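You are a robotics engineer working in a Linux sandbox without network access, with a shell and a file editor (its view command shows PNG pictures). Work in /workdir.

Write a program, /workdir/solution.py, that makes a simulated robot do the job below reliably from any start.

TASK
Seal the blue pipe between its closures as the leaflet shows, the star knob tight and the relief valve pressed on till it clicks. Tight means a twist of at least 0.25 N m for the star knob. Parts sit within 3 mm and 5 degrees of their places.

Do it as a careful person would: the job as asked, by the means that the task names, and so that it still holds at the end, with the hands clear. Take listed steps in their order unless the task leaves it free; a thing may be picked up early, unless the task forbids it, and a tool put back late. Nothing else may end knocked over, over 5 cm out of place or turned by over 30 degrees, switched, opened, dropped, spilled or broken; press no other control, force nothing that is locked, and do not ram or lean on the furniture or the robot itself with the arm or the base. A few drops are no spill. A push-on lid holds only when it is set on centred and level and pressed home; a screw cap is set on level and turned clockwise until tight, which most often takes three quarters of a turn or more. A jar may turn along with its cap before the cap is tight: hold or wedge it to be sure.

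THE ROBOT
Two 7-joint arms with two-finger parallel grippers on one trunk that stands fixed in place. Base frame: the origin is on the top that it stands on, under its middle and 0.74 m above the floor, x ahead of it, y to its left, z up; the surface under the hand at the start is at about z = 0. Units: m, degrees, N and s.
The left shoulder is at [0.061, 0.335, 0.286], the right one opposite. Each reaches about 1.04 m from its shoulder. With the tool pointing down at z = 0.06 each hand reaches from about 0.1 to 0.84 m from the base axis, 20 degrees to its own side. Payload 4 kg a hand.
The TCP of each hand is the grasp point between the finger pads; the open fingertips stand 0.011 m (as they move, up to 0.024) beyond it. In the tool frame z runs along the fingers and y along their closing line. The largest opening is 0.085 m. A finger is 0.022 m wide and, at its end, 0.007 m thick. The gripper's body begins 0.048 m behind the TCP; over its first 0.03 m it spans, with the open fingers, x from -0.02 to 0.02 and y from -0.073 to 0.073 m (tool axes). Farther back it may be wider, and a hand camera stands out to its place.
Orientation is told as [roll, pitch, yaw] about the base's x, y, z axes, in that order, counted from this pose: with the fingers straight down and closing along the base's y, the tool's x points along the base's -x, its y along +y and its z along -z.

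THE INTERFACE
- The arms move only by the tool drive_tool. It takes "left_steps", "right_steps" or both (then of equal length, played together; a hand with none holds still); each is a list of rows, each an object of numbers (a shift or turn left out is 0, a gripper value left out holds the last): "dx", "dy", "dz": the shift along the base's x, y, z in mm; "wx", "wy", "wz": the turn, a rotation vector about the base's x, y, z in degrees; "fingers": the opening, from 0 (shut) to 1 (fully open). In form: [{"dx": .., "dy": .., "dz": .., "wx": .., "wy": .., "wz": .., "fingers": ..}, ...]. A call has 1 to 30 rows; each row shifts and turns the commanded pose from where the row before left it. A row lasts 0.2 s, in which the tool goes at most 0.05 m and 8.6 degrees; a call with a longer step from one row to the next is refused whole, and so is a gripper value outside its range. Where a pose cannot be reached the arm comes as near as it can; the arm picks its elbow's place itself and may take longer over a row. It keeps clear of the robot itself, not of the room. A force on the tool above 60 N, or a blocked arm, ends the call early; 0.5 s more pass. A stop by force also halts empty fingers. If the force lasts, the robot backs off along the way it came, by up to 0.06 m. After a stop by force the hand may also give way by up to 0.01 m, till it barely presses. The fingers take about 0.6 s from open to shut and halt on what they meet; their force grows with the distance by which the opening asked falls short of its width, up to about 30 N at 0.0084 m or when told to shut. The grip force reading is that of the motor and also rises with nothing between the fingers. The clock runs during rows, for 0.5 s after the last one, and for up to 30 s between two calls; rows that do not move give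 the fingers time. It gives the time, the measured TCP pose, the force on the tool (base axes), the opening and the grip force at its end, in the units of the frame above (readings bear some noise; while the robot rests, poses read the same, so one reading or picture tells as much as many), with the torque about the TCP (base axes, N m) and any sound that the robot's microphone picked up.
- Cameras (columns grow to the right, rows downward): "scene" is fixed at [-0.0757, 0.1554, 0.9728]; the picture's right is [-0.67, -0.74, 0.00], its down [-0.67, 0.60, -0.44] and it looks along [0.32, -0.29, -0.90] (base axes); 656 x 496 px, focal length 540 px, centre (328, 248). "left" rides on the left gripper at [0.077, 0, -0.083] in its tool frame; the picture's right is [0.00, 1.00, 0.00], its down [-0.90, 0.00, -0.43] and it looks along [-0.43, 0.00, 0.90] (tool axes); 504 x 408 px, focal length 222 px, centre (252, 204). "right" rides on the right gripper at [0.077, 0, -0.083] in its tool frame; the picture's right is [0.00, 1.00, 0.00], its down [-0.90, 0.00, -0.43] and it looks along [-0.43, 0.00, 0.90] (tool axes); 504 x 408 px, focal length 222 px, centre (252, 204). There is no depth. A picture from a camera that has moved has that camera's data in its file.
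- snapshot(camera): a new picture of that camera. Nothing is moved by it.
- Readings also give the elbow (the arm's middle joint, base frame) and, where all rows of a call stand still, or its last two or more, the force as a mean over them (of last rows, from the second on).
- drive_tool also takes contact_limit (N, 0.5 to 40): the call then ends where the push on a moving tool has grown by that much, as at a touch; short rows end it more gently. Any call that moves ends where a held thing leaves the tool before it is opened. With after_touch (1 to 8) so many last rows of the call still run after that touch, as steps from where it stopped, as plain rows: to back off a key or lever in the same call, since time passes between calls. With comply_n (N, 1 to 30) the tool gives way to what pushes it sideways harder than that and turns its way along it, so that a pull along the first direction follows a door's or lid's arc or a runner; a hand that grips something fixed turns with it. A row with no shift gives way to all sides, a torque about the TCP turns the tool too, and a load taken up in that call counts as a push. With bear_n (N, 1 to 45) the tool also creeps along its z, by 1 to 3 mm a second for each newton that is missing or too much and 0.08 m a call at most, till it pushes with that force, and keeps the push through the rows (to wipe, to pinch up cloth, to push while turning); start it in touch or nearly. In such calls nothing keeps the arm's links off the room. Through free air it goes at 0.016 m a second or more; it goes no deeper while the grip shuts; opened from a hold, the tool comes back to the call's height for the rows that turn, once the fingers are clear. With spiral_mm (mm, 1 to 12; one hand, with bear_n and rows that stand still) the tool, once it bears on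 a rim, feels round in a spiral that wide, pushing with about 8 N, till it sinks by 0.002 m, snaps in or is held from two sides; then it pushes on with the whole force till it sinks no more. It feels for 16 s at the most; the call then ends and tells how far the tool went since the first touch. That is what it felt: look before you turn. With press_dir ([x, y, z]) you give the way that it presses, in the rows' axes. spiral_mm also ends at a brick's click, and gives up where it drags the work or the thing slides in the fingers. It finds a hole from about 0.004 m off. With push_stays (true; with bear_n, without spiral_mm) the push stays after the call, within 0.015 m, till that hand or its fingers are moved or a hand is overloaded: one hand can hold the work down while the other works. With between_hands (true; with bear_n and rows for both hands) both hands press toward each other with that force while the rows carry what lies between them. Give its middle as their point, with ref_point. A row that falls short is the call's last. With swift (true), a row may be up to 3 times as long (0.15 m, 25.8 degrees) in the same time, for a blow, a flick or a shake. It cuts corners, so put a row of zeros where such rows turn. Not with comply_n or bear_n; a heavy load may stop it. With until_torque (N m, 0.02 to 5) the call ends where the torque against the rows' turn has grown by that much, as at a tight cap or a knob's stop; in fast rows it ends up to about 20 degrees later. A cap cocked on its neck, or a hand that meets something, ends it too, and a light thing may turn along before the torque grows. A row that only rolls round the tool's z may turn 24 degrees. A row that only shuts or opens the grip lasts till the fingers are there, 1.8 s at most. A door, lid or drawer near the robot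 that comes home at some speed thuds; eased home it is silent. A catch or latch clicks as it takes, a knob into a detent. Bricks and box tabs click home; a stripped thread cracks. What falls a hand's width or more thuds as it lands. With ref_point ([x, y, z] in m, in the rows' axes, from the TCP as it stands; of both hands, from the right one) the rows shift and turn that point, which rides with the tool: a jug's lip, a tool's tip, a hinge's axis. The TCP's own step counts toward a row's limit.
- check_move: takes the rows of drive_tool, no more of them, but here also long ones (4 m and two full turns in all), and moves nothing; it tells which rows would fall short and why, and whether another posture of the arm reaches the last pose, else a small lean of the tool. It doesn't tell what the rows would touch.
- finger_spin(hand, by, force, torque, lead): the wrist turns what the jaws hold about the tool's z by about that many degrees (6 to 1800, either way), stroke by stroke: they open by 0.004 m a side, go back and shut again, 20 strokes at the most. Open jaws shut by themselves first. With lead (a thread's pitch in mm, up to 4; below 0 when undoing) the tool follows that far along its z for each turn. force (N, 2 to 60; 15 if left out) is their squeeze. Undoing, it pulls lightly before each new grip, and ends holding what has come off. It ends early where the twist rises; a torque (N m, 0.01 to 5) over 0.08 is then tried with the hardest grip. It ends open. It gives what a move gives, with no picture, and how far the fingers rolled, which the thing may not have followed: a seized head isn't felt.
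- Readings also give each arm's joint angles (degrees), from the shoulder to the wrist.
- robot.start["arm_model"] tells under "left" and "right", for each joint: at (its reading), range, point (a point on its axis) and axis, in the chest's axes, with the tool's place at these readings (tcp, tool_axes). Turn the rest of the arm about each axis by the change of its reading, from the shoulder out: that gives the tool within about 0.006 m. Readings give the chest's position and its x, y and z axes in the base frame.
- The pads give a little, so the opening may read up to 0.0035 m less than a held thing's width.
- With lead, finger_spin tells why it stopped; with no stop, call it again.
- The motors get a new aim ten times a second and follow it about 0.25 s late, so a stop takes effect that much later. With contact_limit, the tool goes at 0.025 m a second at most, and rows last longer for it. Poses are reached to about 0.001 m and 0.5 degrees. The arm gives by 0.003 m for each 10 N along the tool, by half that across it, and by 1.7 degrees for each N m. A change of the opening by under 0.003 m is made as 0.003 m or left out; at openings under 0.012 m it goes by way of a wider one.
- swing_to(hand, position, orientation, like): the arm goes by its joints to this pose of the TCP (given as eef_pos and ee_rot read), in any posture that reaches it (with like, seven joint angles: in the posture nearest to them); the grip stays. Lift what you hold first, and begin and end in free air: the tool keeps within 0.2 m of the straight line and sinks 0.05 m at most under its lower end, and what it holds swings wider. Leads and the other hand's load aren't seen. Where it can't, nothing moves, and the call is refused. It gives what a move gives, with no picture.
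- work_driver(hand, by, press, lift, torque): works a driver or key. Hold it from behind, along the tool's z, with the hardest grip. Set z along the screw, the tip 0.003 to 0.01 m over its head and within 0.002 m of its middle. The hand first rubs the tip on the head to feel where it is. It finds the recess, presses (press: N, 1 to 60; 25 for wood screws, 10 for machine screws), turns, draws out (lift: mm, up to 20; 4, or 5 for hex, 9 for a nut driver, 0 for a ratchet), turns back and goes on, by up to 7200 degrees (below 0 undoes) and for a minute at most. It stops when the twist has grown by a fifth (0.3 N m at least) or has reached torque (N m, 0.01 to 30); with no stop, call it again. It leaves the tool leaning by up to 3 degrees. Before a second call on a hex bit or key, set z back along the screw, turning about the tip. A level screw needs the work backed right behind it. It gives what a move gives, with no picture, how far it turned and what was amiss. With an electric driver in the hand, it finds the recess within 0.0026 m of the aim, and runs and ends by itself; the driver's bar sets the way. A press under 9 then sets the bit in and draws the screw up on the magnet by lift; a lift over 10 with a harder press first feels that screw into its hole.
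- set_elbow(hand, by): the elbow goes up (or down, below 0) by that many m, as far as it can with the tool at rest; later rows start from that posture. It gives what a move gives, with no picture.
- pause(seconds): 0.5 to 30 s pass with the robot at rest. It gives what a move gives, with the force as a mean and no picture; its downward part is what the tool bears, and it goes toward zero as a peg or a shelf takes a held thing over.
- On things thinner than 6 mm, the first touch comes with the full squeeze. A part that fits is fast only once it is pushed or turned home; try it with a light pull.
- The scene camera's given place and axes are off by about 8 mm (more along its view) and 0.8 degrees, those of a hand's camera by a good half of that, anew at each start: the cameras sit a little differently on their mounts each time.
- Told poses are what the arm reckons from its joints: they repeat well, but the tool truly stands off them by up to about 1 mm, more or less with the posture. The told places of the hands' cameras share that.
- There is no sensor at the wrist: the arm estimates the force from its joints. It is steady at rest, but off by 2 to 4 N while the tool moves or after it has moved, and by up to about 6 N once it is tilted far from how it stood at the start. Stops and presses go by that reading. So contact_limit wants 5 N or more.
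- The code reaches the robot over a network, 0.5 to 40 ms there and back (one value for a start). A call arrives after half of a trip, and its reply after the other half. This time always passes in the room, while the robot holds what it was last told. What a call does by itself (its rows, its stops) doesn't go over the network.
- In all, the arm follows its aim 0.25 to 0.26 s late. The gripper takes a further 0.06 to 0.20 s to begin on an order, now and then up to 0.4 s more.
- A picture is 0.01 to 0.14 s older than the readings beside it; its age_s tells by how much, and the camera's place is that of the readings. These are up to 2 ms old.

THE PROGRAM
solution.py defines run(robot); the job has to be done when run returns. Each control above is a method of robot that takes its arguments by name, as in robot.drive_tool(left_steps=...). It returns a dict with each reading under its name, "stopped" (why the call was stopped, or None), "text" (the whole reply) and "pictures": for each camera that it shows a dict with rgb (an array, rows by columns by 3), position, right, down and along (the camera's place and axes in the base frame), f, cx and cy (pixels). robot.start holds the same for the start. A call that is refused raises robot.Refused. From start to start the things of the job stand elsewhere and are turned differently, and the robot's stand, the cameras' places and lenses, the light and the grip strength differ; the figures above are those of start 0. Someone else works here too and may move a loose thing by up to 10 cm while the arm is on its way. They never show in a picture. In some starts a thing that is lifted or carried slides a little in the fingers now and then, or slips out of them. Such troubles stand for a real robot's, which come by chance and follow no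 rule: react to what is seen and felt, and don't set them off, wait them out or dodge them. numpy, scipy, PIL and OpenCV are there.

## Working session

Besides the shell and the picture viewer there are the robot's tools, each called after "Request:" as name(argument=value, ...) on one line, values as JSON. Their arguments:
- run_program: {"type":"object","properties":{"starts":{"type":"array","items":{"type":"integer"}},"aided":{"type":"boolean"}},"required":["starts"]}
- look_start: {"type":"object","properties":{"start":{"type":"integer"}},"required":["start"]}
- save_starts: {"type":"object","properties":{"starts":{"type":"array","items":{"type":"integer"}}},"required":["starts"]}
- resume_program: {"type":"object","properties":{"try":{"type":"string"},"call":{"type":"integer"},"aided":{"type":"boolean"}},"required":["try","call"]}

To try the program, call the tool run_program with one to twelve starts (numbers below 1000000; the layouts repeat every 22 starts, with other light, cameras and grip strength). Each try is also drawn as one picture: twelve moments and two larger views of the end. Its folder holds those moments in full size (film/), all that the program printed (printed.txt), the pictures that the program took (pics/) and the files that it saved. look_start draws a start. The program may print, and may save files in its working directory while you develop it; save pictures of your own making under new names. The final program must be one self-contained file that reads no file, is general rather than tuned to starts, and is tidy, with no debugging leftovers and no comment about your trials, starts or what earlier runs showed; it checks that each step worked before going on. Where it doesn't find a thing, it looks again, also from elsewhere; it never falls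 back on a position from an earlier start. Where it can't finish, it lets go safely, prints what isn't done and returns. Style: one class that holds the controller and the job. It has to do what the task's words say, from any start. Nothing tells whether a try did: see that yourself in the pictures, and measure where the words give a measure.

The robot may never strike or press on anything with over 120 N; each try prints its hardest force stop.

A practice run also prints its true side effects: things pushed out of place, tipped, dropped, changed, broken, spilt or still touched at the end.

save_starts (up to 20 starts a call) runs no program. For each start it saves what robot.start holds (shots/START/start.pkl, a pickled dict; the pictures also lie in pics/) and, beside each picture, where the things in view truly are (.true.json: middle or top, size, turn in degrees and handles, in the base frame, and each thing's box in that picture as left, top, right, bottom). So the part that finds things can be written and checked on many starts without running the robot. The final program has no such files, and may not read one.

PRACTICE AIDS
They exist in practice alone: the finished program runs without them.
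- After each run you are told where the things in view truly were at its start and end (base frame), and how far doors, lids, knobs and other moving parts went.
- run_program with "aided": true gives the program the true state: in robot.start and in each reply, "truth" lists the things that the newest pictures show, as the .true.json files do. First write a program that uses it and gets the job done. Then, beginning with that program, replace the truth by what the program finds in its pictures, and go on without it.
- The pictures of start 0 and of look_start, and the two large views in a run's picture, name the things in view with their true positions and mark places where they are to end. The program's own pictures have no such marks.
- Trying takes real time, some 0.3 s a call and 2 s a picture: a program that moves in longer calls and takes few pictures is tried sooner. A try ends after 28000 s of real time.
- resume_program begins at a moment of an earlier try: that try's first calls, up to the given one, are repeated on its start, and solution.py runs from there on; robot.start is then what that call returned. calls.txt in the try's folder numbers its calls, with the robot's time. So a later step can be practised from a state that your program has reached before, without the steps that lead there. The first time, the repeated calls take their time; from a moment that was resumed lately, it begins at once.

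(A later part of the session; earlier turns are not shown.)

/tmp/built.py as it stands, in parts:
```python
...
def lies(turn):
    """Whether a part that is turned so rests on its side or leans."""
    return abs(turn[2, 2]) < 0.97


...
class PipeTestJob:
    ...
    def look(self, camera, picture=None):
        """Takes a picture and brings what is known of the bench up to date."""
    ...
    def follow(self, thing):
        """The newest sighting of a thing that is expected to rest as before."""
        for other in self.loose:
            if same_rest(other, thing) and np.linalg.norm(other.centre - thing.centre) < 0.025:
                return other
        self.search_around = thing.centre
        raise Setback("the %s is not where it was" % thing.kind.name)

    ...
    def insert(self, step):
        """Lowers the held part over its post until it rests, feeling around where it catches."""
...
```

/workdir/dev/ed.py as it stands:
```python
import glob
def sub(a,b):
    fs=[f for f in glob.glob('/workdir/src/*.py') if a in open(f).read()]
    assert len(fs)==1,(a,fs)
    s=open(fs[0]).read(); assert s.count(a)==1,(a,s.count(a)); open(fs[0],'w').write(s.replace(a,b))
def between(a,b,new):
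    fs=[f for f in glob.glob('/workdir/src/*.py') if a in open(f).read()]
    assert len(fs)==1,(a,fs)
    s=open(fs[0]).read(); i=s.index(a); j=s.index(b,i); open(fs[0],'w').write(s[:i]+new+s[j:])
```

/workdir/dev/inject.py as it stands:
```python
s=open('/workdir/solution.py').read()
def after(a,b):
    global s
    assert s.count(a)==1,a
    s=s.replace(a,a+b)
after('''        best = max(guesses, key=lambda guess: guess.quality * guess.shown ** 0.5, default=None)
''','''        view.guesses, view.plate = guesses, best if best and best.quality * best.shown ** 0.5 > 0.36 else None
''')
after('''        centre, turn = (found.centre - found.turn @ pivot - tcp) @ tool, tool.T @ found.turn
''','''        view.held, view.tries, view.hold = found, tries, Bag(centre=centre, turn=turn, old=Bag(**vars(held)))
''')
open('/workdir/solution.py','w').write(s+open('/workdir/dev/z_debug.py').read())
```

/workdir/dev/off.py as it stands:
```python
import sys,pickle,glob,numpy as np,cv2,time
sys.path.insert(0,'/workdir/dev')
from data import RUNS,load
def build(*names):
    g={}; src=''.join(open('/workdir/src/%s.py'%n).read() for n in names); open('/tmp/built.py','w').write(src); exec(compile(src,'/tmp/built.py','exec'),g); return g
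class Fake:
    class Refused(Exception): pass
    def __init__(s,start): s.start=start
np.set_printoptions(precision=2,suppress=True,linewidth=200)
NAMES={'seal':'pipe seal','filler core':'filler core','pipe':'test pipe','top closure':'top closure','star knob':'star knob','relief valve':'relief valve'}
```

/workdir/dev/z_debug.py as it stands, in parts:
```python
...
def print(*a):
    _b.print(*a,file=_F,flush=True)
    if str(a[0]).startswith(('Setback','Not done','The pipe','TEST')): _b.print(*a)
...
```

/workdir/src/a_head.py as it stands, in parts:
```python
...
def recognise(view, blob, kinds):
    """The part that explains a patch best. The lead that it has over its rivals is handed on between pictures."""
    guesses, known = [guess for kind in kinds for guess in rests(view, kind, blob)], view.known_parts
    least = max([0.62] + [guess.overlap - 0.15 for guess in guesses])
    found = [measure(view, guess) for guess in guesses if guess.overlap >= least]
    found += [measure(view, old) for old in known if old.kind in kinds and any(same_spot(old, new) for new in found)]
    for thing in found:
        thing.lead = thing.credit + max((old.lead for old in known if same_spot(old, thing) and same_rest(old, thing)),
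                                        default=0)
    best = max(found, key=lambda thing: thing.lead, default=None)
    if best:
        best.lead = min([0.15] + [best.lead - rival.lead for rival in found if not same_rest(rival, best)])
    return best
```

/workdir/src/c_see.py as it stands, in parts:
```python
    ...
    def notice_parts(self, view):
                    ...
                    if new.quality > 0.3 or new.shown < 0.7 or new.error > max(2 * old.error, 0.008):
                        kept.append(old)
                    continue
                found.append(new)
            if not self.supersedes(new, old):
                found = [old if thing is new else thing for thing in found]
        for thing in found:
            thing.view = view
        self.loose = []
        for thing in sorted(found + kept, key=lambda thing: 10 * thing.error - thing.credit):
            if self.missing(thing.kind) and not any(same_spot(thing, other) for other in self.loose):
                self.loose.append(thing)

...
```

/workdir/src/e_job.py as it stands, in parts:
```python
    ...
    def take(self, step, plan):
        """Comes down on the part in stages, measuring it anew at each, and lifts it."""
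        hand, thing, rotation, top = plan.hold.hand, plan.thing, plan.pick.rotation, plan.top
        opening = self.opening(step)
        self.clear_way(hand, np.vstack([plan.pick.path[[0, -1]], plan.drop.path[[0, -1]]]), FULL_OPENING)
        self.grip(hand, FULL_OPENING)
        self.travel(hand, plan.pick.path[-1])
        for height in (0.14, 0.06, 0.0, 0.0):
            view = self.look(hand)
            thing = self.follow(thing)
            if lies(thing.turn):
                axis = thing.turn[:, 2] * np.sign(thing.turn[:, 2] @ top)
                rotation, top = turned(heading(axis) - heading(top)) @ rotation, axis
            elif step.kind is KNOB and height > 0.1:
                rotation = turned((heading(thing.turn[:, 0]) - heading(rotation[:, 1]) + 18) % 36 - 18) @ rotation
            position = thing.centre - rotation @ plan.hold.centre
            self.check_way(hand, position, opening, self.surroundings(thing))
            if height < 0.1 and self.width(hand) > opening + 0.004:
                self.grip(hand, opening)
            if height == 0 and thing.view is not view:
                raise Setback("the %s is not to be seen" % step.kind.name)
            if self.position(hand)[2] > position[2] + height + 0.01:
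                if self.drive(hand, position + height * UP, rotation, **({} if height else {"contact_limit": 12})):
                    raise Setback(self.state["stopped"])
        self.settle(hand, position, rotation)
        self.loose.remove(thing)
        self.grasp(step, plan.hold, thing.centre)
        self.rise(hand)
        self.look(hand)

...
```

```bash
cd /workdir; for s in 1 2 5 6 7 8 10 11 12 16 18 20; do echo "$s: $(stat -c '%y' runs/044_start$s/debug.txt | cut -c12-19) $(stat -c '%y' runs/044_start$s/printed.txt | cut -c12-19) $(ls runs/044_start$s | tr '\n' ' ') $(tail -1 runs/044_start$s/calls.txt)"; done; free -m; df -h /workdir /tmp; cat dev/mk.sh; ls dev
```

```text
1: 10:45:50 10:45:50 calls.txt debug.txt film film.png log.pkl pics printed.txt solution.py  333 823.8 s swing_to
2: 10:35:10 10:34:10 calls.txt debug.txt film film.png pics printed.txt solution.py  214 392.1 s snapshot
5: 10:51:06 10:51:06 calls.txt debug.txt film film.png log.pkl pics printed.txt solution.py  479 1159.4 s swing_to
6: 10:52:21 10:52:21 calls.txt debug.txt film film.png log.pkl pics printed.txt solution.py  460 1239.3 s swing_to
7: 10:43:48 10:43:48 calls.txt debug.txt film film.png log.pkl pics printed.txt solution.py  250 680.7 s swing_to
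8: 10:31:15 10:29:35 calls.txt debug.txt film film.png pics printed.txt solution.py  101 192.2 s snapshot
10: 10:43:37 10:43:37 calls.txt debug.txt film film.png log.pkl pics printed.txt solution.py  237 622.2 s swing_to
11: 10:44:17 10:44:17 calls.txt debug.txt film film.png log.pkl pics printed.txt solution.py  268 657.6 s snapshot
12: 10:45:46 10:45:46 calls.txt debug.txt film film.png log.pkl pics printed.txt solution.py  284 737.8 s swing_to
16: 10:50:54 10:50:54 calls.txt debug.txt film film.png log.pkl pics printed.txt solution.py  497 1132.0 s swing_to
18: 11:00:59 11:00:59 calls.txt debug.txt film film.png log.pkl pics printed.txt solution.py  801 2070.3 s snapshot
20: 10:41:33 10:34:37 calls.txt debug.txt film film.png pics printed.txt solution.py  198 441.7 s drive_tool
               total        used        free      shared  buff/cache   available
Mem:            3984         363        3562          13         297        3621
Swap:              0           0           0
Filesystem      Size  Used Avail Use% Mounted on
/dev/vda        252G  6.4G   75G   8% /
/dev/vda        252G  6.4G   75G   8% /
#!/bin/bash
cd /workdir; cat src/[a-e]_*.py > solution.py
[ "$1" = final ] || python3 dev/inject.py
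python3 -c "import ast;ast.parse(open('/workdir/solution.py').read())" && awk 'length>120{print FILENAME": "FNR" too long"}' src/*.py
S.npy
am6.py
c1.py
c2.py
c3.py
c4.py
cache.py
cal.pkl
collect.py
core1.py
crop.py
data.py
det.pkl
ed.py
exp1.py
fitgrip.py
g1.py
g10.py
g2.py
g3.py
g4.py
g5.py
g6.py
g7.py
g8.py
g9.py
h1.py
h2.py
h3.py
h4.py
h5.py
h6.py
i1.py
inject.py
job1.py
job2.py
kin0.py
lay.py
lay0.pkl
lay1.pkl
lib0.py
m1.py
m2.py
meas.py
mk.sh
mkres.py
mont.py
mt.py
n2.py
n3.py
n4.py
near.pkl
near.py
o1.py
o2.py
o3.py
o4.py
o5.py
o6.py
o7.py
o8.py
o9.py
off.py
ov.py
ov2.py
ovh.py
p1.py
pic.py
pl1.py
q1.py
q2.py
q3.py
q4.py
q5.py
q6.py
q7.py
q8.py
q9.py
r1.py
r2.py
r3.py
r4.py
replay.py
rows.pkl
rows2.pkl
rows3.pkl
s1.py
s2.py
scenes.pkl
scenes.py
show.sh
stuck.pkl
tr.py
tri.py
truth.py
u1.py
u2.py
u3.py
u4.py
u5.py
v1.py
v10.py
v11.py
v12.py
v13.py
v14.py
v15.py
v16.py
v17.py
v18.py
v19.py
v2.py
v20.py
v3.py
v4.py
v5.py
v6.py
v7.py
v8.py
v9.py
vis1.py
z_debug.py
z_drag.py
z_drop.py
z_edge.py
z_flip.py
z_lean.py
z_nudge.py
z_pass.py
z_seal.py
z_torque.py
```

```bash
cd /workdir; cat dev/z_drop.py; cat dev/z_debug.py 2>/dev/null | head -150
```

```text
# ---- test: let go of parts in mid-air
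_DROP={}
_SEED=1; _P=.4
def _init(s,r,robot):
    g=np.random.default_rng([_SEED,int(abs(s.position('left')).sum()*1e4)])
    for st in STEPS:
        if g.random()<_P: _DROP[st.name]=(g.choice(['lift','lift','way','post']),g.random(3))
    print('DROPS',_DROP)
_wrap('__init__',_init)
def _letgo(s,mode):
    h=s.held
    if h and _DROP.get(h.step.name,[0])[0]==mode:
        r=_DROP.pop(h.step.name)[1]
        if mode=='post': s.drive(h.hand,s.position(h.hand)+0.05*(r-.5)*FLAT-0.03*r[2]*UP)
        print('LETGO',h.step.name,mode,1000*s.foot_height())
        s.call('drive_tool',**{h.hand+'_steps':[{'fingers':(h.width+0.006)/0.085},{},{},{}]})
_old_rise=PipeTestJob.rise
def _rise(s,hand):
    h=s.held
    if h and h.hand==hand and _DROP.get(h.step.name,[0])[0]=='lift':
        s.drive(hand,s.position(hand)+(0.05+0.15*_DROP[h.step.name][1][0])*UP); _letgo(s,'lift')
    _old_rise(s,hand)
PipeTestJob.rise=_rise
_old_swing=PipeTestJob.swing
def _swing(s,hand,a,b):
    h=s.held
    if h and h.hand==hand and _DROP.get(h.step.name,[0])[0]=='way':
        _old_swing(s,hand,a,(a+b)/2); _letgo(s,'way')
    _old_swing(s,hand,a,b)
PipeTestJob.swing=_swing
_wrap('carry',lambda s,r,*a:_letgo(s,'post'))
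def _truth(s,r,*a):
    print('  TRUTH',[(x['name'],x['centre'],x.get('tilt')) for x in _LOG[-1]['truth'] or [] if s.fallen and x['name']==_NAMES[s.fallen[-1].name]])
_wrap('recover',_truth)


# ---- debug
import time as _time
np.set_printoptions(precision=1, suppress=True, linewidth=200)
_NAMES={'seal':'pipe seal','filler core':'filler core','pipe':'test pipe','top closure':'top closure','star knob':'star knob','relief valve':'relief valve'}
import pickle as _pickle
_LOG=[]
import builtins as _b
_F=open('debug.txt','w')
def print(*a):
    _b.print(*a,file=_F,flush=True)
    if str(a[0]).startswith(('Setback','Not done','The pipe','TEST')): _b.print(*a)
def _wrap(name, after=None, before=None):
    old=getattr(PipeTestJob,name)
    def new(s,*a,**k):
        if before: before(s,*a,**k)
        try: r=old(s,*a,**k)
        except Setback:
            if name=='call': after(s,None,*a,**k)
            raise
        if after: after(s,r,*a,**k)
        return r
    setattr(PipeTestJob,name,new)
def _call(s,r,control,**k):
    st=s.state; hand=k.get('hand') or ('left' if 'left_steps' in k else 'right')
    snd=[l for l in st['text'].split('\n') if not any(l.startswith(x) for x in('left_','right_','chest','time_s','left joints','right joints'))]
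    rows=k.get(hand+'_steps'); what=control if not rows else 'drive %dx%s %s'%(len(rows),{a:round(b,2) for a,b in rows[0].items() if abs(b)>.005 or a=='fingers'},{a:b for a,b in k.items() if 'steps' not in a} or '')
    dev=' dev%.0f'%np.abs(np.array(k['like'])-st[hand+'_joint angles']).max() if 'like' in k else ''
    print('   %6.1f %s %s%s ->'%(st['time_s'],hand[0],what,dev),1000*s.position(hand),st[hand+'_ee_rot'],'F',st[hand+'_contact_force'],'w',round(1000*s.width(hand),1),st[hand+'_grip_force'],snd or '')
_wrap('call',_call)
_n=[0]; _V=[0]
def _err(c,name):
    T=[x for x in _LOG[-1]['truth'] or [] if x['name']==name]
    if not T: return ''
    x=min(T,key=lambda x:np.linalg.norm(c-x['centre'])); return ' e%s'%(1000*(c-x['centre']))+(' T%d'%x['tilt'] if x.get('tilt',0)%180 else '')
def _look(s,camera,picture=None):
    truth=s.robot.start.get('truth')
    if picture is None:
        r=s.robot.snapshot(camera=camera); picture=r['pictures'][camera]; truth=r.get('truth'); _n[0]+=1
    import copy
    _LOG.append(dict(cam=camera,n=_n[0],state={k:v for k,v in s.state.items() if k not in('pictures','truth','arm_model')},pic={k:v for k,v in picture.items() if k!='rgb'},truth=truth,
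        held=s.held and dict(kind=s.held.kind.name,hand=s.held.hand,centre=s.held.centre,turn=s.held.turn,tc=s.held.centre,tt=s.held.turn),seated=len(s.seated),plate=s.plate and (s.plate.centre,s.plate.turn)))
    t=_time.process_time(); v=_old_look(s,camera,picture); out=[]
    if camera in HANDS: _LOG[-1]['mount']=(s.mounts[camera].origin,s.mounts[camera].axes)
    err=_err
    if v.plate: out.append('plate q%.2f s%.2f u%.1f %s yaw%.1f%s'%(v.plate.quality,v.plate.shown,1000*v.plate.error,1000*v.plate.centre[:2],heading(v.plate.turn[:,0]),err(v.plate.centre+.0935*UP,'bottom closure')))
    else: out.append('noplate %s'%[(round(float(g.quality),2),round(g.shown,2)) for g in v.guesses])
    if s.held and s.held.hand==camera:
        h=s.held; out.append('HELD q%s s%.2f d%s r%s%s'%([round(float(x),2) for x in np.reshape([x.quality for x in v.tries],(7,-1)).max(1)],v.held.shown,1000*(v.hold.centre-v.hold.old.centre),np.degrees(np.cross(v.hold.old.turn[:,2],v.hold.turn[:,2])),err(s.position(camera)+s.rotation(camera)@v.hold.centre,_NAMES[h.kind.name]))+(' ADOPT' if h.centre is v.hold.centre else '')+' now'+err(s.position(camera)+s.rotation(camera)@h.centre,_NAMES[h.kind.name]))
    print('   LOOK %d %s %.1fs'%(_n[0],camera,_time.process_time()-t),' | '.join(out))
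    if not s.held: print('        ',' | '.join('%s%s%s p%d q%.2f l%.2f u%.1f%s'%('*' if getattr(x,'view',0) is v else '',x.kind.name.split()[-1],(1000*x.centre[:2]).round(),angle_between(x.turn[:,2],UP),x.credit,x.lead,1000*x.error,err(x.centre,_NAMES.get(x.kind.name)) if getattr(x,'view',0) is v else '') for x in s.loose))
    _V[0]=v
    return v
_old_look=PipeTestJob.look; PipeTestJob.look=_look
def _plan(s,r,step,thing,goal,*a):
    if not hasattr(thing,"error") or not goal or goal.centre[2]<step.foot or not hasattr(goal,"turn") or hasattr(goal,"kind"): return
    print('  PLAN',step.name,1000*thing.centre,'none' if not r else '%s cost %.2f pick %.2f drop %.2f tilt %.0f slant %.0f'%(r.hold.hand,r.cost,r.pick.cost,r.drop.cost,angle_between(r.pick.rotation[:,2],-UP),angle_between(r.drop.rotation[:,2],-UP)),r and np.degrees(r.pick.path[0]))
_wrap('plan',_plan)
_wrap('assemble',before=lambda s,step:print('STEP',step.name,s.state['time_s']))
_wrap('lower',lambda s,r,step,*a:print('      foot %.1f (rest %.1f)'%(1000*s.foot_height(),1000*step.rest)))
_wrap('settle',lambda s,r,hand,*a:print('      joints',np.degrees(s.joints(hand))))
_wrap('inspect',lambda s,r,step,*a:print('      SEAT %s foot %.1f (rest %.1f, home %.1f) q%.2f s%.2f'%(step.name,1000*r.foot,1000*step.rest,1000*step.foot,r.quality,r.shown),1000*(r.centre-s.place(step).centre)[:2],'tilt %.0f'%angle_between(r.turn[:,2],step.turn[:,2]),_err(r.centre,_NAMES[step.kind.name])))
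_run=run
def run(robot):
    try: _run(robot)
    finally: _pickle.dump(dict(log=_LOG,start={k:v for k,v in robot.start.items() if k!='pictures'}),open('log.pkl','wb'))
```

```bash
dmesg 2>/dev/null | grep -i "oom\|killed" | tail -8; cd /workdir; grep -n "\.view\b\|known_parts\|'view'" src/*.py dev/inject.py dev/z_*.py dev/replay.py; cat dev/inject.py; cat dev/replay.py
```

```text
src/a_head.py:601:    ringed = any(old.ring > 0.5 and same_spot(old, found) and same_rest(old, found) for old in view.known_parts)
src/a_head.py:623:    guesses, known = [guess for kind in kinds for guess in rests(view, kind, blob)], view.known_parts
src/c_see.py:55:        view.known_plate, view.known_parts, view.fallen = self.plate, self.loose, self.fallen
src/c_see.py:178:            thing.view = view
src/e_job.py:88:            if height == 0 and thing.view is not view:
dev/z_debug.py:52:    if not s.held: print('        ',' | '.join('%s%s%s p%d q%.2f l%.2f u%.1f%s'%('*' if getattr(x,'view',0) is v else '',x.kind.name.split()[-1],(1000*x.centre[:2]).round(),angle_between(x.turn[:,2],UP),x.credit,x.lead,1000*x.error,err(x.centre,_NAMES.get(x.kind.name)) if getattr(x,'view',0) is v else '') for x in s.loose))
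s=open('/workdir/solution.py').read()
def after(a,b):
    global s
    assert s.count(a)==1,a
    s=s.replace(a,a+b)
after('''        best = max(guesses, key=lambda guess: guess.quality * guess.shown ** 0.5, default=None)
''','''        view.guesses, view.plate = guesses, best if best and best.quality * best.shown ** 0.5 > 0.36 else None
''')
after('''        centre, turn = (found.centre - found.turn @ pivot - tcp) @ tool, tool.T @ found.turn
''','''        view.held, view.tries, view.hold = found, tries, Bag(centre=centre, turn=turn, old=Bag(**vars(held)))
''')
open('/workdir/solution.py','w').write(s+open('/workdir/dev/z_debug.py').read())
from off import *
def replay(run,upto=None,g=None):
    L=pickle.load(open(run+'/log.pkl','rb')); fs=sorted(glob.glob(run+'/pics/*.png'))
    fs=[run+'/pics/000_%s.png'%c for c in('scene','left','right')]+[f for f in fs if '/000_' not in f]
    assert len(fs)==len(L['log']),(len(fs),len(L['log']))
    job=g['PipeTestJob'](Fake(L['start'])); Bag=g['Bag']
    for e,f in zip(L['log'],fs):
        e['file']=f; e['pic']['rgb']=cv2.imread(f)[...,::-1].copy(); job.state=e['state']; job.seated=g['STEPS'][:e['seated']]
        h=e['held']
        job.held=h and Bag(hand=h['hand'],centre=h['centre'],turn=h['turn'],step=g['STEPS'][e['seated']],kind=g['STEPS'][e['seated']].kind,width=job.width(h['hand']))
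        if h: job.loose=[t for t in job.loose if not(t.kind is job.held.kind and np.linalg.norm((t.centre-job.position(h['hand']))[:2])<.04)]
        v=job.look(e['cam'],e['pic'])
        yield job,e,v
        if e['n']==upto: return
```

```bash
cd /workdir; cp -r src /tmp/src_044; python3 - <<'E'
import sys; sys.path.insert(0,'/workdir/dev')
from ed import *
sub('''        for thing in found:
            thing.view = view
        self.loose = []
        for thing in sorted(found + kept, key=lambda thing: 10 * thing.error - thing.credit):
''','''        self.loose = []
        for thing in sorted(found + kept, key=lambda thing: 10 * thing.error - thing.credit):
            thing.in_sight = thing in found
''')
sub('''            view = self.look(hand)
            thing = self.follow(thing)
            if lies(thing.turn):''','''            self.look(hand)
            thing = self.follow(thing)
            if lies(thing.turn):''')
sub("if height == 0 and thing.view is not view:","if height == 0 and not thing.in_sight:")
s=open('/workdir/dev/z_debug.py').read()
s=s.replace("getattr(x,'view',0) is v","x.in_sight")
s=s.replace("    finally: _pickle.dump(","    finally: print('PEAK MB',__import__('resource').getrusage(0).ru_maxrss//1024); _pickle.dump(")
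open('/workdir/dev/z_debug.py','w').write(s)
E
dev/mk.sh; grep -n "Setback\|STEP\|PLAN\|TRUTH\|LETGO\|DROPS" runs/044_start11/debug.txt | cut -c1-220
```

```text
1:DROPS {'upper seal': (np.str_('lift'), array([0.2, 0.7, 1. ])), 'top closure': (np.str_('way'), array([0.4, 0.9, 0.9]))}
15:STEP lower seal 15.4
16:  PLAN lower seal [  47.3 -104.6    8. ] left cost 3.44 pick 1.61 drop 0.54 tilt 38 slant 38 [ 63.5  63.8 -28.1  73.6   2.3  77.1 -40.1]
61:STEP filler core 84.4
62:  PLAN filler core [92.2 65.6 65. ] left cost 1.60 pick 0.49 drop 0.46 tilt 15 slant 15 [ 50.9  31.1 -51.3 119.5  29.   59.8 -15.2]
100:STEP pipe 130.2
101:  PLAN pipe [-9.6 99.  60. ] right cost 1.67 pick 0.48 drop 0.71 tilt 0 slant 0 [ 99.   29.8   0.  104.4  -0.   45.8  21. ]
141:STEP upper seal 178.0
142:  PLAN upper seal [ 148.8 -287.4    8. ] left cost 1.92 pick 0.52 drop 0.21 tilt 38 slant 38 [ 48.9  63.  -28.4  76.  -18.8  43.9 -78.7]
164:LETGO upper seal lift 87.68707330475716
166:Setback: the seal slipped out of the hand
172:  TRUTH [('pipe seal', [0.199, -0.102, 0.028], 0), ('pipe seal', [0.155, -0.332, 0.008], 0)]
173:STEP upper seal 211.9
240:Setback: the seal is not to be seen
245:  TRUTH [('pipe seal', [0.199, -0.102, 0.028], 0), ('pipe seal', [0.155, -0.332, 0.008], 0)]
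246:STEP upper seal 363.1
268:Setback: the seal is not to be seen
273:  TRUTH [('pipe seal', [0.199, -0.102, 0.028], 0), ('pipe seal', [0.155, -0.332, 0.008], 0)]
274:STEP upper seal 464.6
294:Setback: the seal is not to be seen
299:  TRUTH [('pipe seal', [0.199, -0.102, 0.028], 0), ('pipe seal', [0.155, -0.332, 0.008], 0)]
300:STEP upper seal 498.3
322:Setback: the seal is not to be seen
327:  TRUTH [('pipe seal', [0.199, -0.102, 0.028], 0), ('pipe seal', [0.155, -0.332, 0.008], 0)]
328:STEP upper seal 536.1
346:Setback: the seal is not to be seen
351:  TRUTH [('pipe seal', [0.199, -0.102, 0.028], 0), ('pipe seal', [0.155, -0.332, 0.008], 0)]
352:STEP upper seal 569.8
373:Setback: the seal is not to be seen
378:  TRUTH [('pipe seal', [0.199, -0.102, 0.028], 0), ('pipe seal', [0.155, -0.332, 0.008], 0)]
379:STEP upper seal 601.8
403:Setback: the seal is not to be seen
408:  TRUTH [('pipe seal', [0.199, -0.102, 0.028], 0), ('pipe seal', [0.155, -0.332, 0.008], 0)]
411:  TRUTH [('pipe seal', [0.199, -0.102, 0.028], 0), ('pipe seal', [0.155, -0.332, 0.008], 0)]
```

```bash
cd /workdir; sed -n 160,300p runs/044_start11/debug.txt | cut -c1-260
```

```text
         peg[92. 66.] p0 q0.93 l0.15 u2.0 | closure[  59. -441.] p0 q0.92 l0.15 u3.0 | *valve[ 177. -453.] p90 q0.91 l0.15 u2.3 e[-0.7  1.5  0.2] T90 | *knob[ 174. -368.] p0 q0.80 l0.15 u2.0 e[-0.3  0.4 -0.5] | *seal[ 150. -288.] p180 q0.78 l0.15 u1.3 e[ 0.5  
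      joints [ 49.6  62.6 -27.3  76.  -19.5  44.1 -78.6]
    205.4 l drive 1x{'fingers': 0.39}  -> [ 156.  -284.1   34.6] [0.0, -37.5, -149.9] F [1.5, 0.1, 1.6] w 34.6 4.1 
    206.5 l drive 3x{'dz': 29.16}  -> [ 155.9 -284.   122.3] [0.1, -37.4, -149.9] F [2.5, -1.0, -2.2] w 33.8 3.3 
LETGO upper seal lift 87.68707330475716
    208.1 l drive 4x{'fingers': 0.48}  -> [ 156.  -284.   122.1] [0.0, -37.9, -149.9] F [2.1, 0.0, -1.4] w 40.7 0.0 ['heard: thud']
Setback: the seal slipped out of the hand
    209.0 l drive 1x{'fingers': 0.68}  -> [ 156.1 -284.   122. ] [0.0, -37.9, -149.9] F [2.0, 0.0, -1.4] w 58.0 0.1 
    210.9 l drive 7x{'dz': 19.16}  -> [ 155.4 -284.1  257.2] [0.1, -37.8, -149.9] F [2.0, -1.9, -0.2] w 58.0 0.0 
    211.9 r drive 1x{'fingers': 0.68}  -> [ 114.5 -122.5  438.1] [0.7, 2.6, -88.3] F [0.6, 0.1, -0.7] w 58.3 0.1 
   LOOK 34 scene 1.8s plate q0.69 s0.93 u31.4 [ 196.9 -127.1] yaw-114.7 e[ 6.9 -6.1 -0.5]
         *peg[92. 66.] p0 q0.93 l0.15 u2.0 | closure[  59. -441.] p0 q0.92 l0.15 u3.0 | *valve[ 177. -453.] p90 q0.91 l0.15 u2.3 e[-0.7  1.5  0.2] T90 | *knob[ 174. -368.] p0 q0.80 l0.15 u2.0 e[-0.3  1.4 -0.5] | seal[-116. -695.] p0 q0.50 l0.02 u10.1
  TRUTH [('pipe seal', [0.199, -0.102, 0.028], 0), ('pipe seal', [0.155, -0.332, 0.008], 0)]
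STEP upper seal 211.9
    215.8 l swing_to dev1 -> [383.4   5.3 371.7] [0.2, 0.1, -133.0] F [1.2, -3.1, -0.6] w 58.0 0.1 
    218.0 r swing_to dev2 -> [-122.  -204.4  404.4] [-13.0, 4.3, -75.4] F [0.8, 0.8, 1.1] w 58.3 0.0 
    221.6 r swing_to dev1 -> [-228.5 -407.7  344.7] [-11.7, 13.4, 17.9] F [-0.4, 0.9, 0.2] w 58.3 0.1 
    225.3 r swing_to dev2 -> [-132.9 -644.8  300.2] [-0.2, 29.7, 109.0] F [-0.4, 0.4, 0.9] w 58.3 0.0 
   LOOK 35 right 1.8s noplate [(0.0, 0.0)]
         peg[92. 66.] p0 q0.93 l0.15 u2.0 | closure[  59. -441.] p0 q0.92 l0.15 u3.0 | *valve[ 177. -453.] p90 q0.91 l0.15 u2.3 e[-0.7  1.5  0.2] T90 | *knob[ 174. -368.] p0 q0.80 l0.15 u2.0 e[-0.3  1.4 -0.5]
    232.6 r swing_to dev1 -> [ -99.4 -372.1  282.1] [-0.2, -15.0, 6.2] F [0.9, -0.3, 1.9] w 58.3 0.0 
   LOOK 36 right 0.7s noplate [(0.52, 0.37)]
         peg[92. 66.] p0 q0.93 l0.15 u2.0 | *closure[  59. -442.] p0 q0.93 l0.15 u2.3 e[-1.1  0.3 -0. ] | *valve[ 177. -453.] p90 q0.91 l0.15 u2.3 e[-0.7  1.5  0.2] T90 | *knob[ 174. -368.] p0 q0.80 l0.15 u2.0 e[-0.3  1.4 -0.5]
   LOOK 37 scene 1.9s plate q0.69 s0.93 u31.4 [ 196.7 -127.1] yaw-114.7 e[ 6.7 -6.1 -0.5]
         *peg[92. 66.] p0 q0.93 l0.15 u2.0 | closure[  59. -442.] p0 q0.93 l0.15 u2.3 | *valve[ 177. -453.] p90 q0.91 l0.15 u2.3 e[-0.7  1.5  0.2] T90 | *knob[ 174. -368.] p0 q0.80 l0.15 u2.0 e[-0.3  1.4 -0.5]
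    237.5 l swing_to dev1 -> [391.2 -89.1 322.1] [0.1, 0.1, -110.8] F [0.1, -1.0, 1.1] w 58.0 0.0 
   LOOK 38 left 0.5s plate q0.72 s0.80 u3.0 [ 189.9 -121.4] yaw-115.2 e[-0.1 -0.4 -0.5]
         *peg[92. 66.] p0 q0.93 l0.15 u2.0 | *closure[  59. -442.] p0 q0.93 l0.15 u2.3 e[-1.1  0.3 -0. ] | *valve[ 177. -453.] p90 q0.91 l0.15 u2.3 e[-0.7  1.5  0.2] T90 | *knob[ 174. -368.] p0 q0.80 l0.15 u2.0 e[-0.3  1.4 -0.5]
   LOOK 39 scene 2.1s plate q0.70 s0.93 u31.4 [ 196.7 -127.1] yaw-114.7 e[ 6.7 -6.1 -0.5]
         *peg[92. 66.] p0 q0.93 l0.15 u2.0 | closure[  59. -442.] p0 q0.93 l0.15 u2.3 | *valve[ 177. -453.] p90 q0.91 l0.15 u2.3 e[-0.7  1.5  0.2] T90 | *knob[ 174. -368.] p0 q0.80 l0.15 u2.0 e[-0.3  1.4 -0.5]
    244.0 l swing_to dev0 -> [ 400.2 -256.1  295.8] [19.3, 12.3, -175.5] F [3.3, 0.2, 0.7] w 58.0 0.0 
    247.6 l swing_to dev1 -> [ 341.9 -417.5  311. ] [-0.1, 45.1, 113.9] F [-1.7, -1.5, 1.5] w 58.0 0.0 
   LOOK 40 left 0.4s noplate [(0.0, 0.0)]
         peg[92. 66.] p0 q0.93 l0.15 u2.0 | closure[  59. -442.] p0 q0.93 l0.15 u2.3 | valve[ 177. -453.] p90 q0.91 l0.15 u2.3 | knob[ 174. -368.] p0 q0.80 l0.15 u2.0
   LOOK 41 scene 1.8s plate q0.69 s0.93 u31.4 [ 196.8 -127.1] yaw-114.6 e[ 6.8 -6.1 -0.5]
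         *peg[92. 66.] p0 q0.93 l0.15 u2.0 | closure[  59. -442.] p0 q0.93 l0.15 u2.3 | *valve[ 177. -453.] p90 q0.91 l0.15 u2.3 e[-0.7  1.5  0.2] T90 | *knob[ 174. -368.] p0 q0.80 l0.15 u2.0 e[-0.3  1.4 -0.5]
    254.2 r swing_to dev3 -> [ -91.  -209.7  282.1] [24.4, 11.7, -48.0] F [2.0, -0.2, 1.1] w 58.3 0.1 
    257.7 r swing_to dev4 -> [-73.6 -91.9 315. ] [0.1, 45.0, -99.3] F [1.6, -2.2, -0.2] w 58.3 0.2 
   LOOK 42 right 0.5s plate q0.70 s0.46 u5.5 [ 189.9 -120.6] yaw-115.7 e[-0.1  0.4 -0.5]
         *peg[92. 66.] p0 q0.93 l0.15 u2.0 | closure[  59. -442.] p0 q0.93 l0.15 u2.3 | valve[ 177. -453.] p90 q0.91 l0.15 u2.3 | knob[ 174. -368.] p0 q0.80 l0.15 u2.0
   LOOK 43 scene 1.1s plate q0.69 s0.93 u31.4 [ 196.8 -127.1] yaw-114.6 e[ 6.8 -6.1 -0.5]
         *peg[92. 66.] p0 q0.93 l0.15 u2.0 | closure[  59. -442.] p0 q0.93 l0.15 u2.3 | *valve[ 177. -453.] p90 q0.91 l0.15 u2.3 e[-0.7  1.5  0.2] T90 | *knob[ 174. -368.] p0 q0.80 l0.15 u2.0 e[-0.3  1.4 -0.5]
    269.4 r swing_to dev3 -> [-227.5 -331.4  344.9] [0.0, 15.2, -36.6] F [0.5, 0.1, -0.3] w 58.3 0.0 
   LOOK 44 right 1.7s plate q0.70 s0.37 u11.4 [ 188.6 -119.6] yaw-115.5 e[-1.4  1.4 -0.5]
         peg[92. 66.] p0 q0.93 l0.15 u2.0 | *closure[  59. -442.] p0 q0.93 l0.15 u2.3 e[-1.1  0.3 -0. ] | valve[ 177. -453.] p90 q0.91 l0.15 u2.3 | knob[ 174. -368.] p0 q0.80 l0.15 u2.0
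   LOOK 45 scene 2.3s plate q0.69 s0.93 u31.4 [ 196.8 -127.1] yaw-114.6 e[ 6.8 -6.1 -0.5]
         *peg[92. 66.] p0 q0.93 l0.15 u2.0 | closure[  59. -442.] p0 q0.93 l0.15 u2.3 | *valve[ 177. -453.] p90 q0.91 l0.15 u2.3 e[-0.7  1.5  0.2] T90 | *knob[ 174. -368.] p0 q0.80 l0.15 u2.0 e[-0.3  1.4 -0.5]
    284.4 l swing_to dev1 -> [288.7 -67.3 371.5] [-0.1, 0.0, 128.7] F [0.4, -0.8, 0.4] w 58.0 0.0 
    287.9 r swing_to dev2 -> [-209.9 -446.7  339.6] [9.7, 7.5, 31.5] F [0.8, 0.7, -0.3] w 58.3 0.1 
    291.3 r swing_to dev1 -> [-148.5 -548.5  334.1] [8.3, -1.8, 98.6] F [0.5, 0.2, 0.3] w 58.3 0.1 
    294.7 r swing_to dev0 -> [ -50.8 -620.8  328. ] [2.0, -4.1, 166.0] F [0.3, -0.6, 0.9] w 58.3 0.0 
    298.0 r swing_to dev3 -> [  70.  -651.2  325. ] [-0.1, 0.0, -125.8] F [0.8, -0.1, 1.3] w 58.3 0.1 
   LOOK 46 right 0.8s noplate [(0.0, 0.0)]
         peg[92. 66.] p0 q0.93 l0.15 u2.0 | valve[ 177. -453.] p90 q0.91 l0.15 u2.3 | knob[ 174. -368.] p0 q0.80 l0.15 u2.0 | *closure[  60. -441.] p0 q0.71 l0.15 u2.3 e[-0.4  1.2 -0. ]
   LOOK 47 scene 1.9s plate q0.69 s0.93 u31.4 [ 196.8 -127. ] yaw-114.7 e[ 6.8 -6.  -0.5]
         *peg[92. 66.] p0 q0.93 l0.15 u2.0 | *valve[ 177. -453.] p90 q0.91 l0.15 u2.3 e[-0.7  1.5  0.2] T90 | *knob[ 174. -368.] p0 q0.80 l0.15 u2.0 e[-0.3  1.4 -0.5] | closure[  60. -441.] p0 q0.71 l0.15 u2.3
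    307.7 l swing_to dev2 -> [ 238.6 -152.   324.8] [17.3, 18.6, 92.7] F [-0.2, -0.5, 1.2] w 58.0 0.0 
    311.2 l swing_to dev1 -> [ 261.4 -219.   311.6] [0.3, 45.1, 65.7] F [1.6, -0.2, 0.5] w 58.0 0.0 
   LOOK 48 left 1.3s plate q0.85 s0.23 u8.6 [ 190.6 -120.7] yaw-115.5 e[ 0.6  0.3 -0.5]
         peg[92. 66.] p0 q0.93 l0.15 u2.0 | *closure[  59. -441.] p0 q0.93 l0.15 u2.7 e[-0.8  0.8 -0. ] | *seal[ 155. -332.] p0 q0.91 l0.15 u2.1 e[ 0.1  0.3 -0. ] | *knob[ 174. -368.] p0 q0.89 l0.15 u2.1 e[-0.1  0.5 -0.5] | *valve[ 177. -454.] p90 q0.88 l0.15 
   LOOK 49 scene 2.0s plate q0.69 s0.93 u31.4 [ 196.7 -127.1] yaw-114.7 e[ 6.7 -6.1 -0.5]
         *peg[92. 66.] p0 q0.93 l0.15 u2.0 | closure[  59. -441.] p0 q0.93 l0.15 u2.7 | *seal[ 155. -332.] p0 q0.91 l0.15 u2.1 e[ 0.1  0.3 -0. ] | *knob[ 174. -368.] p0 q0.89 l0.15 u2.1 e[-0.1  0.5 -0.5] | *valve[ 177. -454.] p90 q0.88 l0.15 u2.5 e[-0.7  0.6  
    327.5 l swing_to dev1 -> [383.2   4.8 371.5] [-0.1, 0.2, 42.4] F [0.7, -0.6, 1.6] w 58.0 0.1 
    328.9 r drive 1x{'fingers': 1.0}  -> [  69.8 -651.2  324.9] [-0.1, 0.0, -125.9] F [0.6, -0.3, 1.6] w 85.3 0.0 
    332.5 r swing_to dev1 -> [-168.9 -447.7  330. ] [-3.3, 3.5, 139.1] F [0.8, 0.2, 0.8] w 85.3 0.1 
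    335.3 r swing_to dev2 -> [ -94.6 -206.   320.7] [-12.9, 2.8, 44.9] F [-0.4, -1.8, -0.2] w 85.3 0.0 
    338.1 r swing_to dev11 -> [  72.5 -204.2  290.4] [-29.8, -5.8, -40.7] F [0.2, 0.8, -0.1] w 85.3 0.0 
    343.0 r swing_to dev2 -> [ 162.5 -339.6  267.9] [-0.2, -45.2, 134.9] F [1.5, -0.2, -0.2] w 85.3 0.0 
   LOOK 50 right 0.6s plate q0.70 s0.88 u3.1 [ 190.5 -121.6] yaw-115.0 e[ 0.5 -0.6 -0.5]
         *peg[92. 66.] p0 q0.93 l0.15 u2.0 | closure[  59. -441.] p0 q0.93 l0.15 u2.7 | seal[ 155. -332.] p0 q0.91 l0.15 u2.1 | knob[ 174. -368.] p0 q0.89 l0.15 u2.1 | valve[ 177. -454.] p90 q0.88 l0.15 u2.5
    346.7 r drive 4x{'dx': 0.04, 'dy': 0.08, 'dz': -23.81, 'wx': -0.06, 'wy': -0.01, 'wz': 0.06}  -> [ 162.1 -338.9  172.4] [0.3, -45.1, 135.3] F [2.2, -0.5, 1.2] w 85.3 0.1 
   LOOK 51 right 0.9s plate q0.67 s0.86 u3.7 [ 189.6 -121.1] yaw-115.0 e[-0.4 -0.1 -0.5]
         *peg[92. 66.] p0 q0.93 l0.15 u2.0 | *closure[  59. -441.] p0 q0.93 l0.15 u2.7 e[-0.8  0.8 -0. ] | knob[ 174. -368.] p0 q0.89 l0.15 u2.1 | valve[ 177. -454.] p90 q0.88 l0.15 u2.5 | *seal[ 155. -332.] p0 q0.76 l0.15 u1.2 e[-0.1 -0.2 -0. ]
    349.6 r drive 1x{'fingers': 0.58}  -> [ 162.3 -339.   172.7] [0.3, -44.8, 135.3] F [2.0, 0.0, 1.3] w 49.3 0.0 
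    351.0 r drive 3x{'dx': 0.07, 'dy': -0.27, 'dz': -26.68, 'wx': 0.1, 'wz': -0.17}  -> [ 162.6 -339.4   92.1] [0.2, -45.1, 134.8] F [2.1, -1.1, 1.2] w 49.3 0.0 
   LOOK 52 right 0.4s plate q0.73 s0.70 u8.2 [ 188.7 -119. ] yaw-114.6 e[-1.3  2.  -0.5]
         *peg[92. 66.] p0 q0.93 l0.15 u2.0 | *closure[  59. -441.] p0 q0.93 l0.15 u2.7 e[-0.8  0.8 -0. ] | valve[ 177. -454.] p90 q0.88 l0.15 u2.5 | *knob[ 174. -368.] p0 q0.59 l0.15 u1.0 e[ 0.   0.5 -0.5] | *seal[ 155. -332.] p0 q0.56 l0.15 u1.5 e[-0.1  0.1 -
    355.1 r drive 2x{'dx': -0.06, 'dy': -0.06, 'dz': -29.72, 'wx': 0.01, 'wy': -0.09, 'wz': 0.03} {'contact_limit': 12} -> [ 162.7 -339.2   33.1] [-0.5, -44.9, 135.3] F [1.4, -0.5, 0.2] w 49.3 0.1 
   LOOK 53 right 0.7s noplate [(0.45, 0.51)]
         peg[92. 66.] p0 q0.93 l0.15 u2.0 | closure[  59. -441.] p0 q0.93 l0.15 u2.7 | valve[ 177. -454.] p90 q0.88 l0.15 u2.5 | knob[ 174. -368.] p0 q0.59 l0.15 u1.0 | seal[ 155. -332.] p0 q0.56 l0.15 u1.5
Setback: the seal is not to be seen
    359.9 r drive 1x{'fingers': 0.68}  -> [ 163.  -339.5   33.2] [-0.4, -44.8, 135.3] F [1.4, -0.6, 0.1] w 58.3 0.0 
    363.1 r drive 12x{'dz': 18.53}  -> [ 162.6 -339.5  255.4] [-0.4, -44.6, 135.2] F [2.0, -0.9, -1.5] w 58.3 0.1 
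   LOOK 54 scene 4.2s plate q0.69 s0.93 u31.4 [ 196.7 -127.1] yaw-114.7 e[ 6.7 -6.1 -0.5]
         *peg[92. 66.] p0 q0.93 l0.15 u2.0 | closure[  59. -441.] p0 q0.93 l0.15 u2.7 | *valve[ 177. -454.] p90 q0.88 l0.15 u2.5 e[-0.7  0.6  0.2] T90 | *knob[ 174. -368.] p0 q0.59 l0.15 u1.0 e[ 0.   0.5 -0.5] | *seal[ 155. -332.] p0 q0.56 l0.15 u1.5 e[-0.1  0
  TRUTH [('pipe seal', [0.199, -0.102, 0.028], 0), ('pipe seal', [0.155, -0.332, 0.008], 0)]
STEP upper seal 363.1
    393.0 r swing_to dev3 -> [ 179.1 -355.9  274.8] [-37.4, 0.0, -134.4] F [0.5, 0.1, -1.6] w 58.3 0.0 
    428.1 r swing_to dev4 -> [ 192.7 -369.9  300.1] [-0.2, 29.8, -44.0] F [2.0, 0.3, -1.0] w 58.3 0.1 
   LOOK 55 right 0.5s plate q0.79 s0.88 u2.7 [ 190.2 -120.8] yaw-114.9 e[ 0.2  0.2 -0.5]
         *peg[92. 66.] p0 q0.93 l0.15 u2.0 | *closure[  59. -441.] p0 q0.88 l0.15 u2.0 e[-0.7  0.8 -0. ] | *seal[ 155. -332.] p0 q0.88 l0.15 u1.7 e[ 0.2  0.2 -0. ] | *knob[ 174. -368.] p0 q0.82 l0.15 u1.7 e[ 0.1  0.9 -0.5] | *valve[ 177. -454.] p90 q0.81 l0.15
    431.7 r drive 1x{'fingers': 1.0}  -> [ 192.7 -369.9  300. ] [-0.2, 29.9, -44.0] F [2.2, 0.1, -1.1] w 85.3 0.1 
    435.1 r swing_to dev3 -> [ 185.6 -363.1  286.6] [-27.3, 21.8, -95.3] F [1.6, 0.5, 0.0] w 85.3 0.0 
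    438.5 r swing_to dev1 -> [ 178.1 -355.4  276.4] [-38.7, -2.8, -134.8] F [0.7, -1.0, 0.7] w 85.3 0.1 
    441.8 r swing_to dev4 -> [ 169.9 -347.5  269.9] [-31.3, -29.7, -171.9] F [1.5, -1.3, -0.8] w 85.3 0.0 
    445.1 r swing_to dev4 -> [ 162.5 -339.7  267.5] [-0.3, -45.0, 135.4] F [2.7, -0.6, -1.2] w 85.3 0.1 
   LOOK 56 right 1.2s plate q0.67 s0.88 u3.1 [ 190.8 -121.8] yaw-114.9 e[ 0.8 -0.8 -0.5]
         *peg[92. 66.] p0 q0.93 l0.15 u2.0 | closure[  59. -441.] p0 q0.88 l0.15 u2.0 | seal[ 155. -332.] p0 q0.88 l0.15 u1.7 | knob[ 174. -368.] p0 q0.82 l0.15 u1.7 | valve[ 177. -454.] p90 q0.81 l0.15 u2.3
    448.3 r drive 4x{'dx': 0.07, 'dy': 0.09, 'dz': -23.71, 'wx': -0.04, 'wy': 0.04, 'wz': -0.05}  -> [ 162.8 -338.3  172.8] [0.1, -45.2, 134.8] F [1.9, -1.6, 0.8] w 85.3 0.1 
   LOOK 57 right 1.1s plate q0.67 s0.88 u3.7 [ 189.7 -120.8] yaw-114.8 e[-0.3  0.2 -0.5]
         *peg[92. 66.] p0 q0.93 l0.15 u2.0 | *closure[  59. -441.] p0 q0.88 l0.15 u2.0 e[-0.7  0.8 -0. ] | knob[ 174. -368.] p0 q0.82 l0.15 u1.7 | valve[ 177. -454.] p90 q0.81 l0.15 u2.3 | *seal[ 155. -332.] p0 q0.74 l0.15 u1.2 e[ 0.3 -0.2 -0. ]
    451.8 r drive 1x{'fingers': 0.49}  -> [ 162.9 -338.5  173.1] [0.1, -45.0, 134.7] F [1.9, -1.5, 0.6] w 41.8 0.1 
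    453.4 r drive 3x{'dx': -0.01, 'dy': -0.41, 'dz': -26.81, 'wx': 0.02, 'wy': -0.02, 'wz': 0.08}  -> [ 163.4 -340.3   92.1] [0.1, -45.1, 134.8] F [2.1, -0.8, 0.6] w 41.8 0.0 
   LOOK 58 right 0.6s plate q0.73 s0.70 u8.2 [ 189.2 -119.9] yaw-114.5 e[-0.8  1.1 -0.5]
         *peg[92. 66.] p0 q0.93 l0.15 u2.0 | *closure[  59. -441.] p0 q0.88 l0.15 u2.0 e[-0.7  0.8 -0. ] | valve[ 177. -454.] p90 q0.81 l0.15 u2.3 | *knob[ 175. -369.] p0 q0.59 l0.15 u1.0 e[ 0.5  0.3 -0.5] | *seal[ 156. -332.] p0 q0.48 l0.15 u1.5 e[ 0.6 -0.4 -
    458.8 r drive 2x{'dx': -0.12, 'dy': 0.14, 'dz': -29.72, 'wx': -0.01, 'wy': -0.06, 'wz': 0.06} {'contact_limit': 12} -> [ 163.  -340.    32.7] [0.1, -45.2, 135.3] F [3.0, -0.7, 0.3] w 41.8 0.0 
   LOOK 59 right 0.6s noplate [(0.47, 0.56)]
         peg[92. 66.] p0 q0.93 l0.15 u2.0 | closure[  59. -441.] p0 q0.88 l0.15 u2.0 | valve[ 177. -454.] p90 q0.81 l0.15 u2.3 | knob[ 175. -369.] p0 q0.59 l0.15 u1.0 | seal[ 156. -332.] p0 q0.48 l0.15 u1.5
Setback: the seal is not to be seen
    461.5 r drive 1x{'fingers': 0.68}  -> [ 162.9 -340.1   32.9] [0.1, -45.1, 135.2] F [2.8, -0.7, 0.3] w 58.7 0.1 
    464.6 r drive 12x{'dz': 18.5}  -> [ 163.  -340.1  255. ] [0.0, -44.8, 135.2] F [3.4, 1.0, -0.6] w 58.7 0.0 
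   LOOK 60 scene 2.0s plate q0.69 s0.93 u31.4 [ 196.7 -127.1] yaw-114.7 e[ 6.7 -6.1 -0.5]
         *peg[92. 66.] p0 q0.93 l0.15 u2.0 | closure[  59. -441.] p0 q0.88 l0.15 u2.0 | *valve[ 177. -454.] p90 q0.81 l0.15 u2.3 e[-0.9  0.8  0.2] T90 | *knob[ 175. -369.] p0 q0.59 l0.15 u1.0 e[ 0.5  0.3 -0.5] | *seal[ 156. -332.] p0 q0.48 l0.15 u1.5 e[ 0.6 -0
  TRUTH [('pipe seal', [0.199, -0.102, 0.028], 0), ('pipe seal', [0.155, -0.332, 0.008], 0)]
STEP upper seal 464.6
    469.4 r swing_to dev3 -> [ 248.7 -338.8  256.2] [-1.4, -26.6, 178.3] F [1.2, -0.4, -0.7] w 58.7 0.0 
    470.8 r swing_to dev3 -> [ 323.9 -319.2  252.4] [0.0, -15.3, -176.0] F [-0.8, 0.2, -0.9] w 58.7 0.2 
   LOOK 61 right 0.4s plate q0.70 s0.94 u2.8 [ 190.  -121.6] yaw-115.1 e[ 0.  -0.6 -0.5]
         *peg[92. 66.] p0 q0.93 l0.15 u2.0 | *seal[ 155. -332.] p0 q0.89 l0.15 u2.3 e[ 0.1 -0.3 -0. ] | *closure[  59. -441.] p0 q0.88 l0.15 u2.0 e[-0.7  0.8 -0. ] | *valve[ 178. -455.] p90 q0.87 l0.15 u2.5 e[-0.3  0.2  0.2] T90 | *knob[ 175. -369.] p0 q0.59 l
    474.1 r drive 1x{'fingers': 1.0}  -> [ 323.4 -319.6  252.6] [-0.1, -15.1, -176.0] F [-0.8, -0.5, -1.1] w 85.3 0.1 
    477.1 r swing_to dev2 -> [ 241.2 -343.6  253.2] [2.2, -34.9, 153.5] F [0.9, 0.6, -0.5] w 85.3 0.2 
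    481.1 r swing_to dev2 -> [ 162.6 -339.8  267.5] [0.4, -44.9, 134.6] F [3.1, -1.0, -0.9] w 85.3 0.0 
   LOOK 62 right 1.0s plate q0.69 s0.88 u3.1 [ 191.  -121.8] yaw-114.9 e[ 1.  -0.8 -0.5]
         *peg[92. 66.] p0 q0.93 l0.15 u2.0 | seal[ 155. -332.] p0 q0.89 l0.15 u2.3 | closure[  59. -441.] p0 q0.88 l0.15 u2.0 | valve[ 178. -455.] p90 q0.87 l0.15 u2.5 | knob[ 175. -369.] p0 q0.59 l0.15 u1.0
    484.1 r drive 4x{'dx': 0.01, 'dy': -0.03, 'dz': -23.71, 'wx': 0.07, 'wy': -0.03, 'wz': 0.03}  -> [ 161.8 -340.1  173. ] [-0.3, -45.3, 135.2] F [1.4, -0.1, -0.6] w 85.3 0.0 
   LOOK 63 right 0.8s plate q0.65 s0.88 u3.7 [ 189.  -119.4] yaw-115.0 e[-1.   1.6 -0.5]
         *peg[92. 66.] p0 q0.93 l0.15 u2.0 | *closure[  59. -441.] p0 q0.88 l0.15 u2.0 e[-0.7  0.8 -0. ] | valve[ 178. -455.] p90 q0.87 l0.15 u2.5 | *seal[ 154. -331.] p0 q0.74 l0.15 u1.2 e[-0.6  0.6 -0. ] | knob[ 175. -369.] p0 q0.59 l0.15 u1.0
    486.8 r drive 1x{'fingers': 0.49}  -> [ 162.2 -340.4  173.1] [-0.3, -45.1, 135.2] F [2.2, -0.8, -0.6] w 41.8 0.0 
    488.1 r drive 3x{'dx': -0.08, 'dy': 0.47, 'dz': -26.81, 'wx': -0.07, 'wy': 0.03}  -> [ 162.3 -338.1   92.3] [-0.2, -45.4, 135.1] F [2.7, -0.7, 0.1] w 41.8 0.0 
   LOOK 64 right 0.4s plate q0.71 s0.70 u8.2 [ 188.6 -119.4] yaw-114.6 e[-1.4  1.6 -0.5]
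         *peg[92. 66.] p0 q0.93 l0.15 u2.0 | *closure[  59. -441.] p0 q0.88 l0.15 u2.0 e[-0.7  0.8 -0. ] | valve[ 178. -455.] p90 q0.87 l0.15 u2.5 | *knob[ 174. -369.] p0 q0.58 l0.15 u1.0 e[-0.1  0.5 -0.5] | *seal[ 155. -332.] p0 q0.55 l0.15 u1.4 e[-0.3 -0.  -
    492.2 r drive 2x{'dx': 0.01, 'dy': -0.76, 'dz': -29.82, 'wx': -0.19, 'wy': -0.09, 'wz': 0.02} {'contact_limit': 12} -> [ 162.6 -339.7   32.8] [0.0, -44.8, 135.0] F [2.4, -0.7, -0.4] w 41.8 0.0 
   LOOK 65 right 0.6s noplate [(0.37, 0.55)]
         peg[92. 66.] p0 q0.93 l0.15 u2.0 | closure[  59. -441.] p0 q0.88 l0.15 u2.0 | valve[ 178. -455.] p90 q0.87 l0.15 u2.5 | knob[ 174. -369.] p0 q0.58 l0.15 u1.0 | seal[ 155. -332.] p0 q0.55 l0.15 u1.4
Setback: the seal is not to be seen
    495.1 r drive 1x{'fingers': 0.68}  -> [ 162.7 -339.8   32.9] [0.0, -44.7, 135.0] F [2.4, -0.7, -0.1] w 57.6 0.0 
    498.3 r drive 12x{'dz': 18.49}  -> [ 161.9 -340.2  255. ] [0.0, -44.5, 135.0] F [1.4, 0.3, -2.6] w 57.6 0.0 
   LOOK 66 scene 2.4s plate q0.68 s0.93 u31.4 [ 196.7 -127.1] yaw-114.7 e[ 6.7 -6.1 -0.5]
         *peg[92. 66.] p0 q0.93 l0.15 u2.0 | closure[  59. -441.] p0 q0.88 l0.15 u2.0 | *valve[ 178. -455.] p90 q0.87 l0.15 u2.5 e[-0.3  0.2  0.2] T90 | *knob[ 174. -369.] p0 q0.58 l0.15 u1.0 e[-0.1  0.5 -0.5] | *seal[ 155. -332.] p0 q0.55 l0.15 u1.4 e[-0.3 -0
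  TRUTH [('pipe seal', [0.199, -0.102, 0.028], 0), ('pipe seal', [0.155, -0.332, 0.008], 0)]
STEP upper seal 498.3
```

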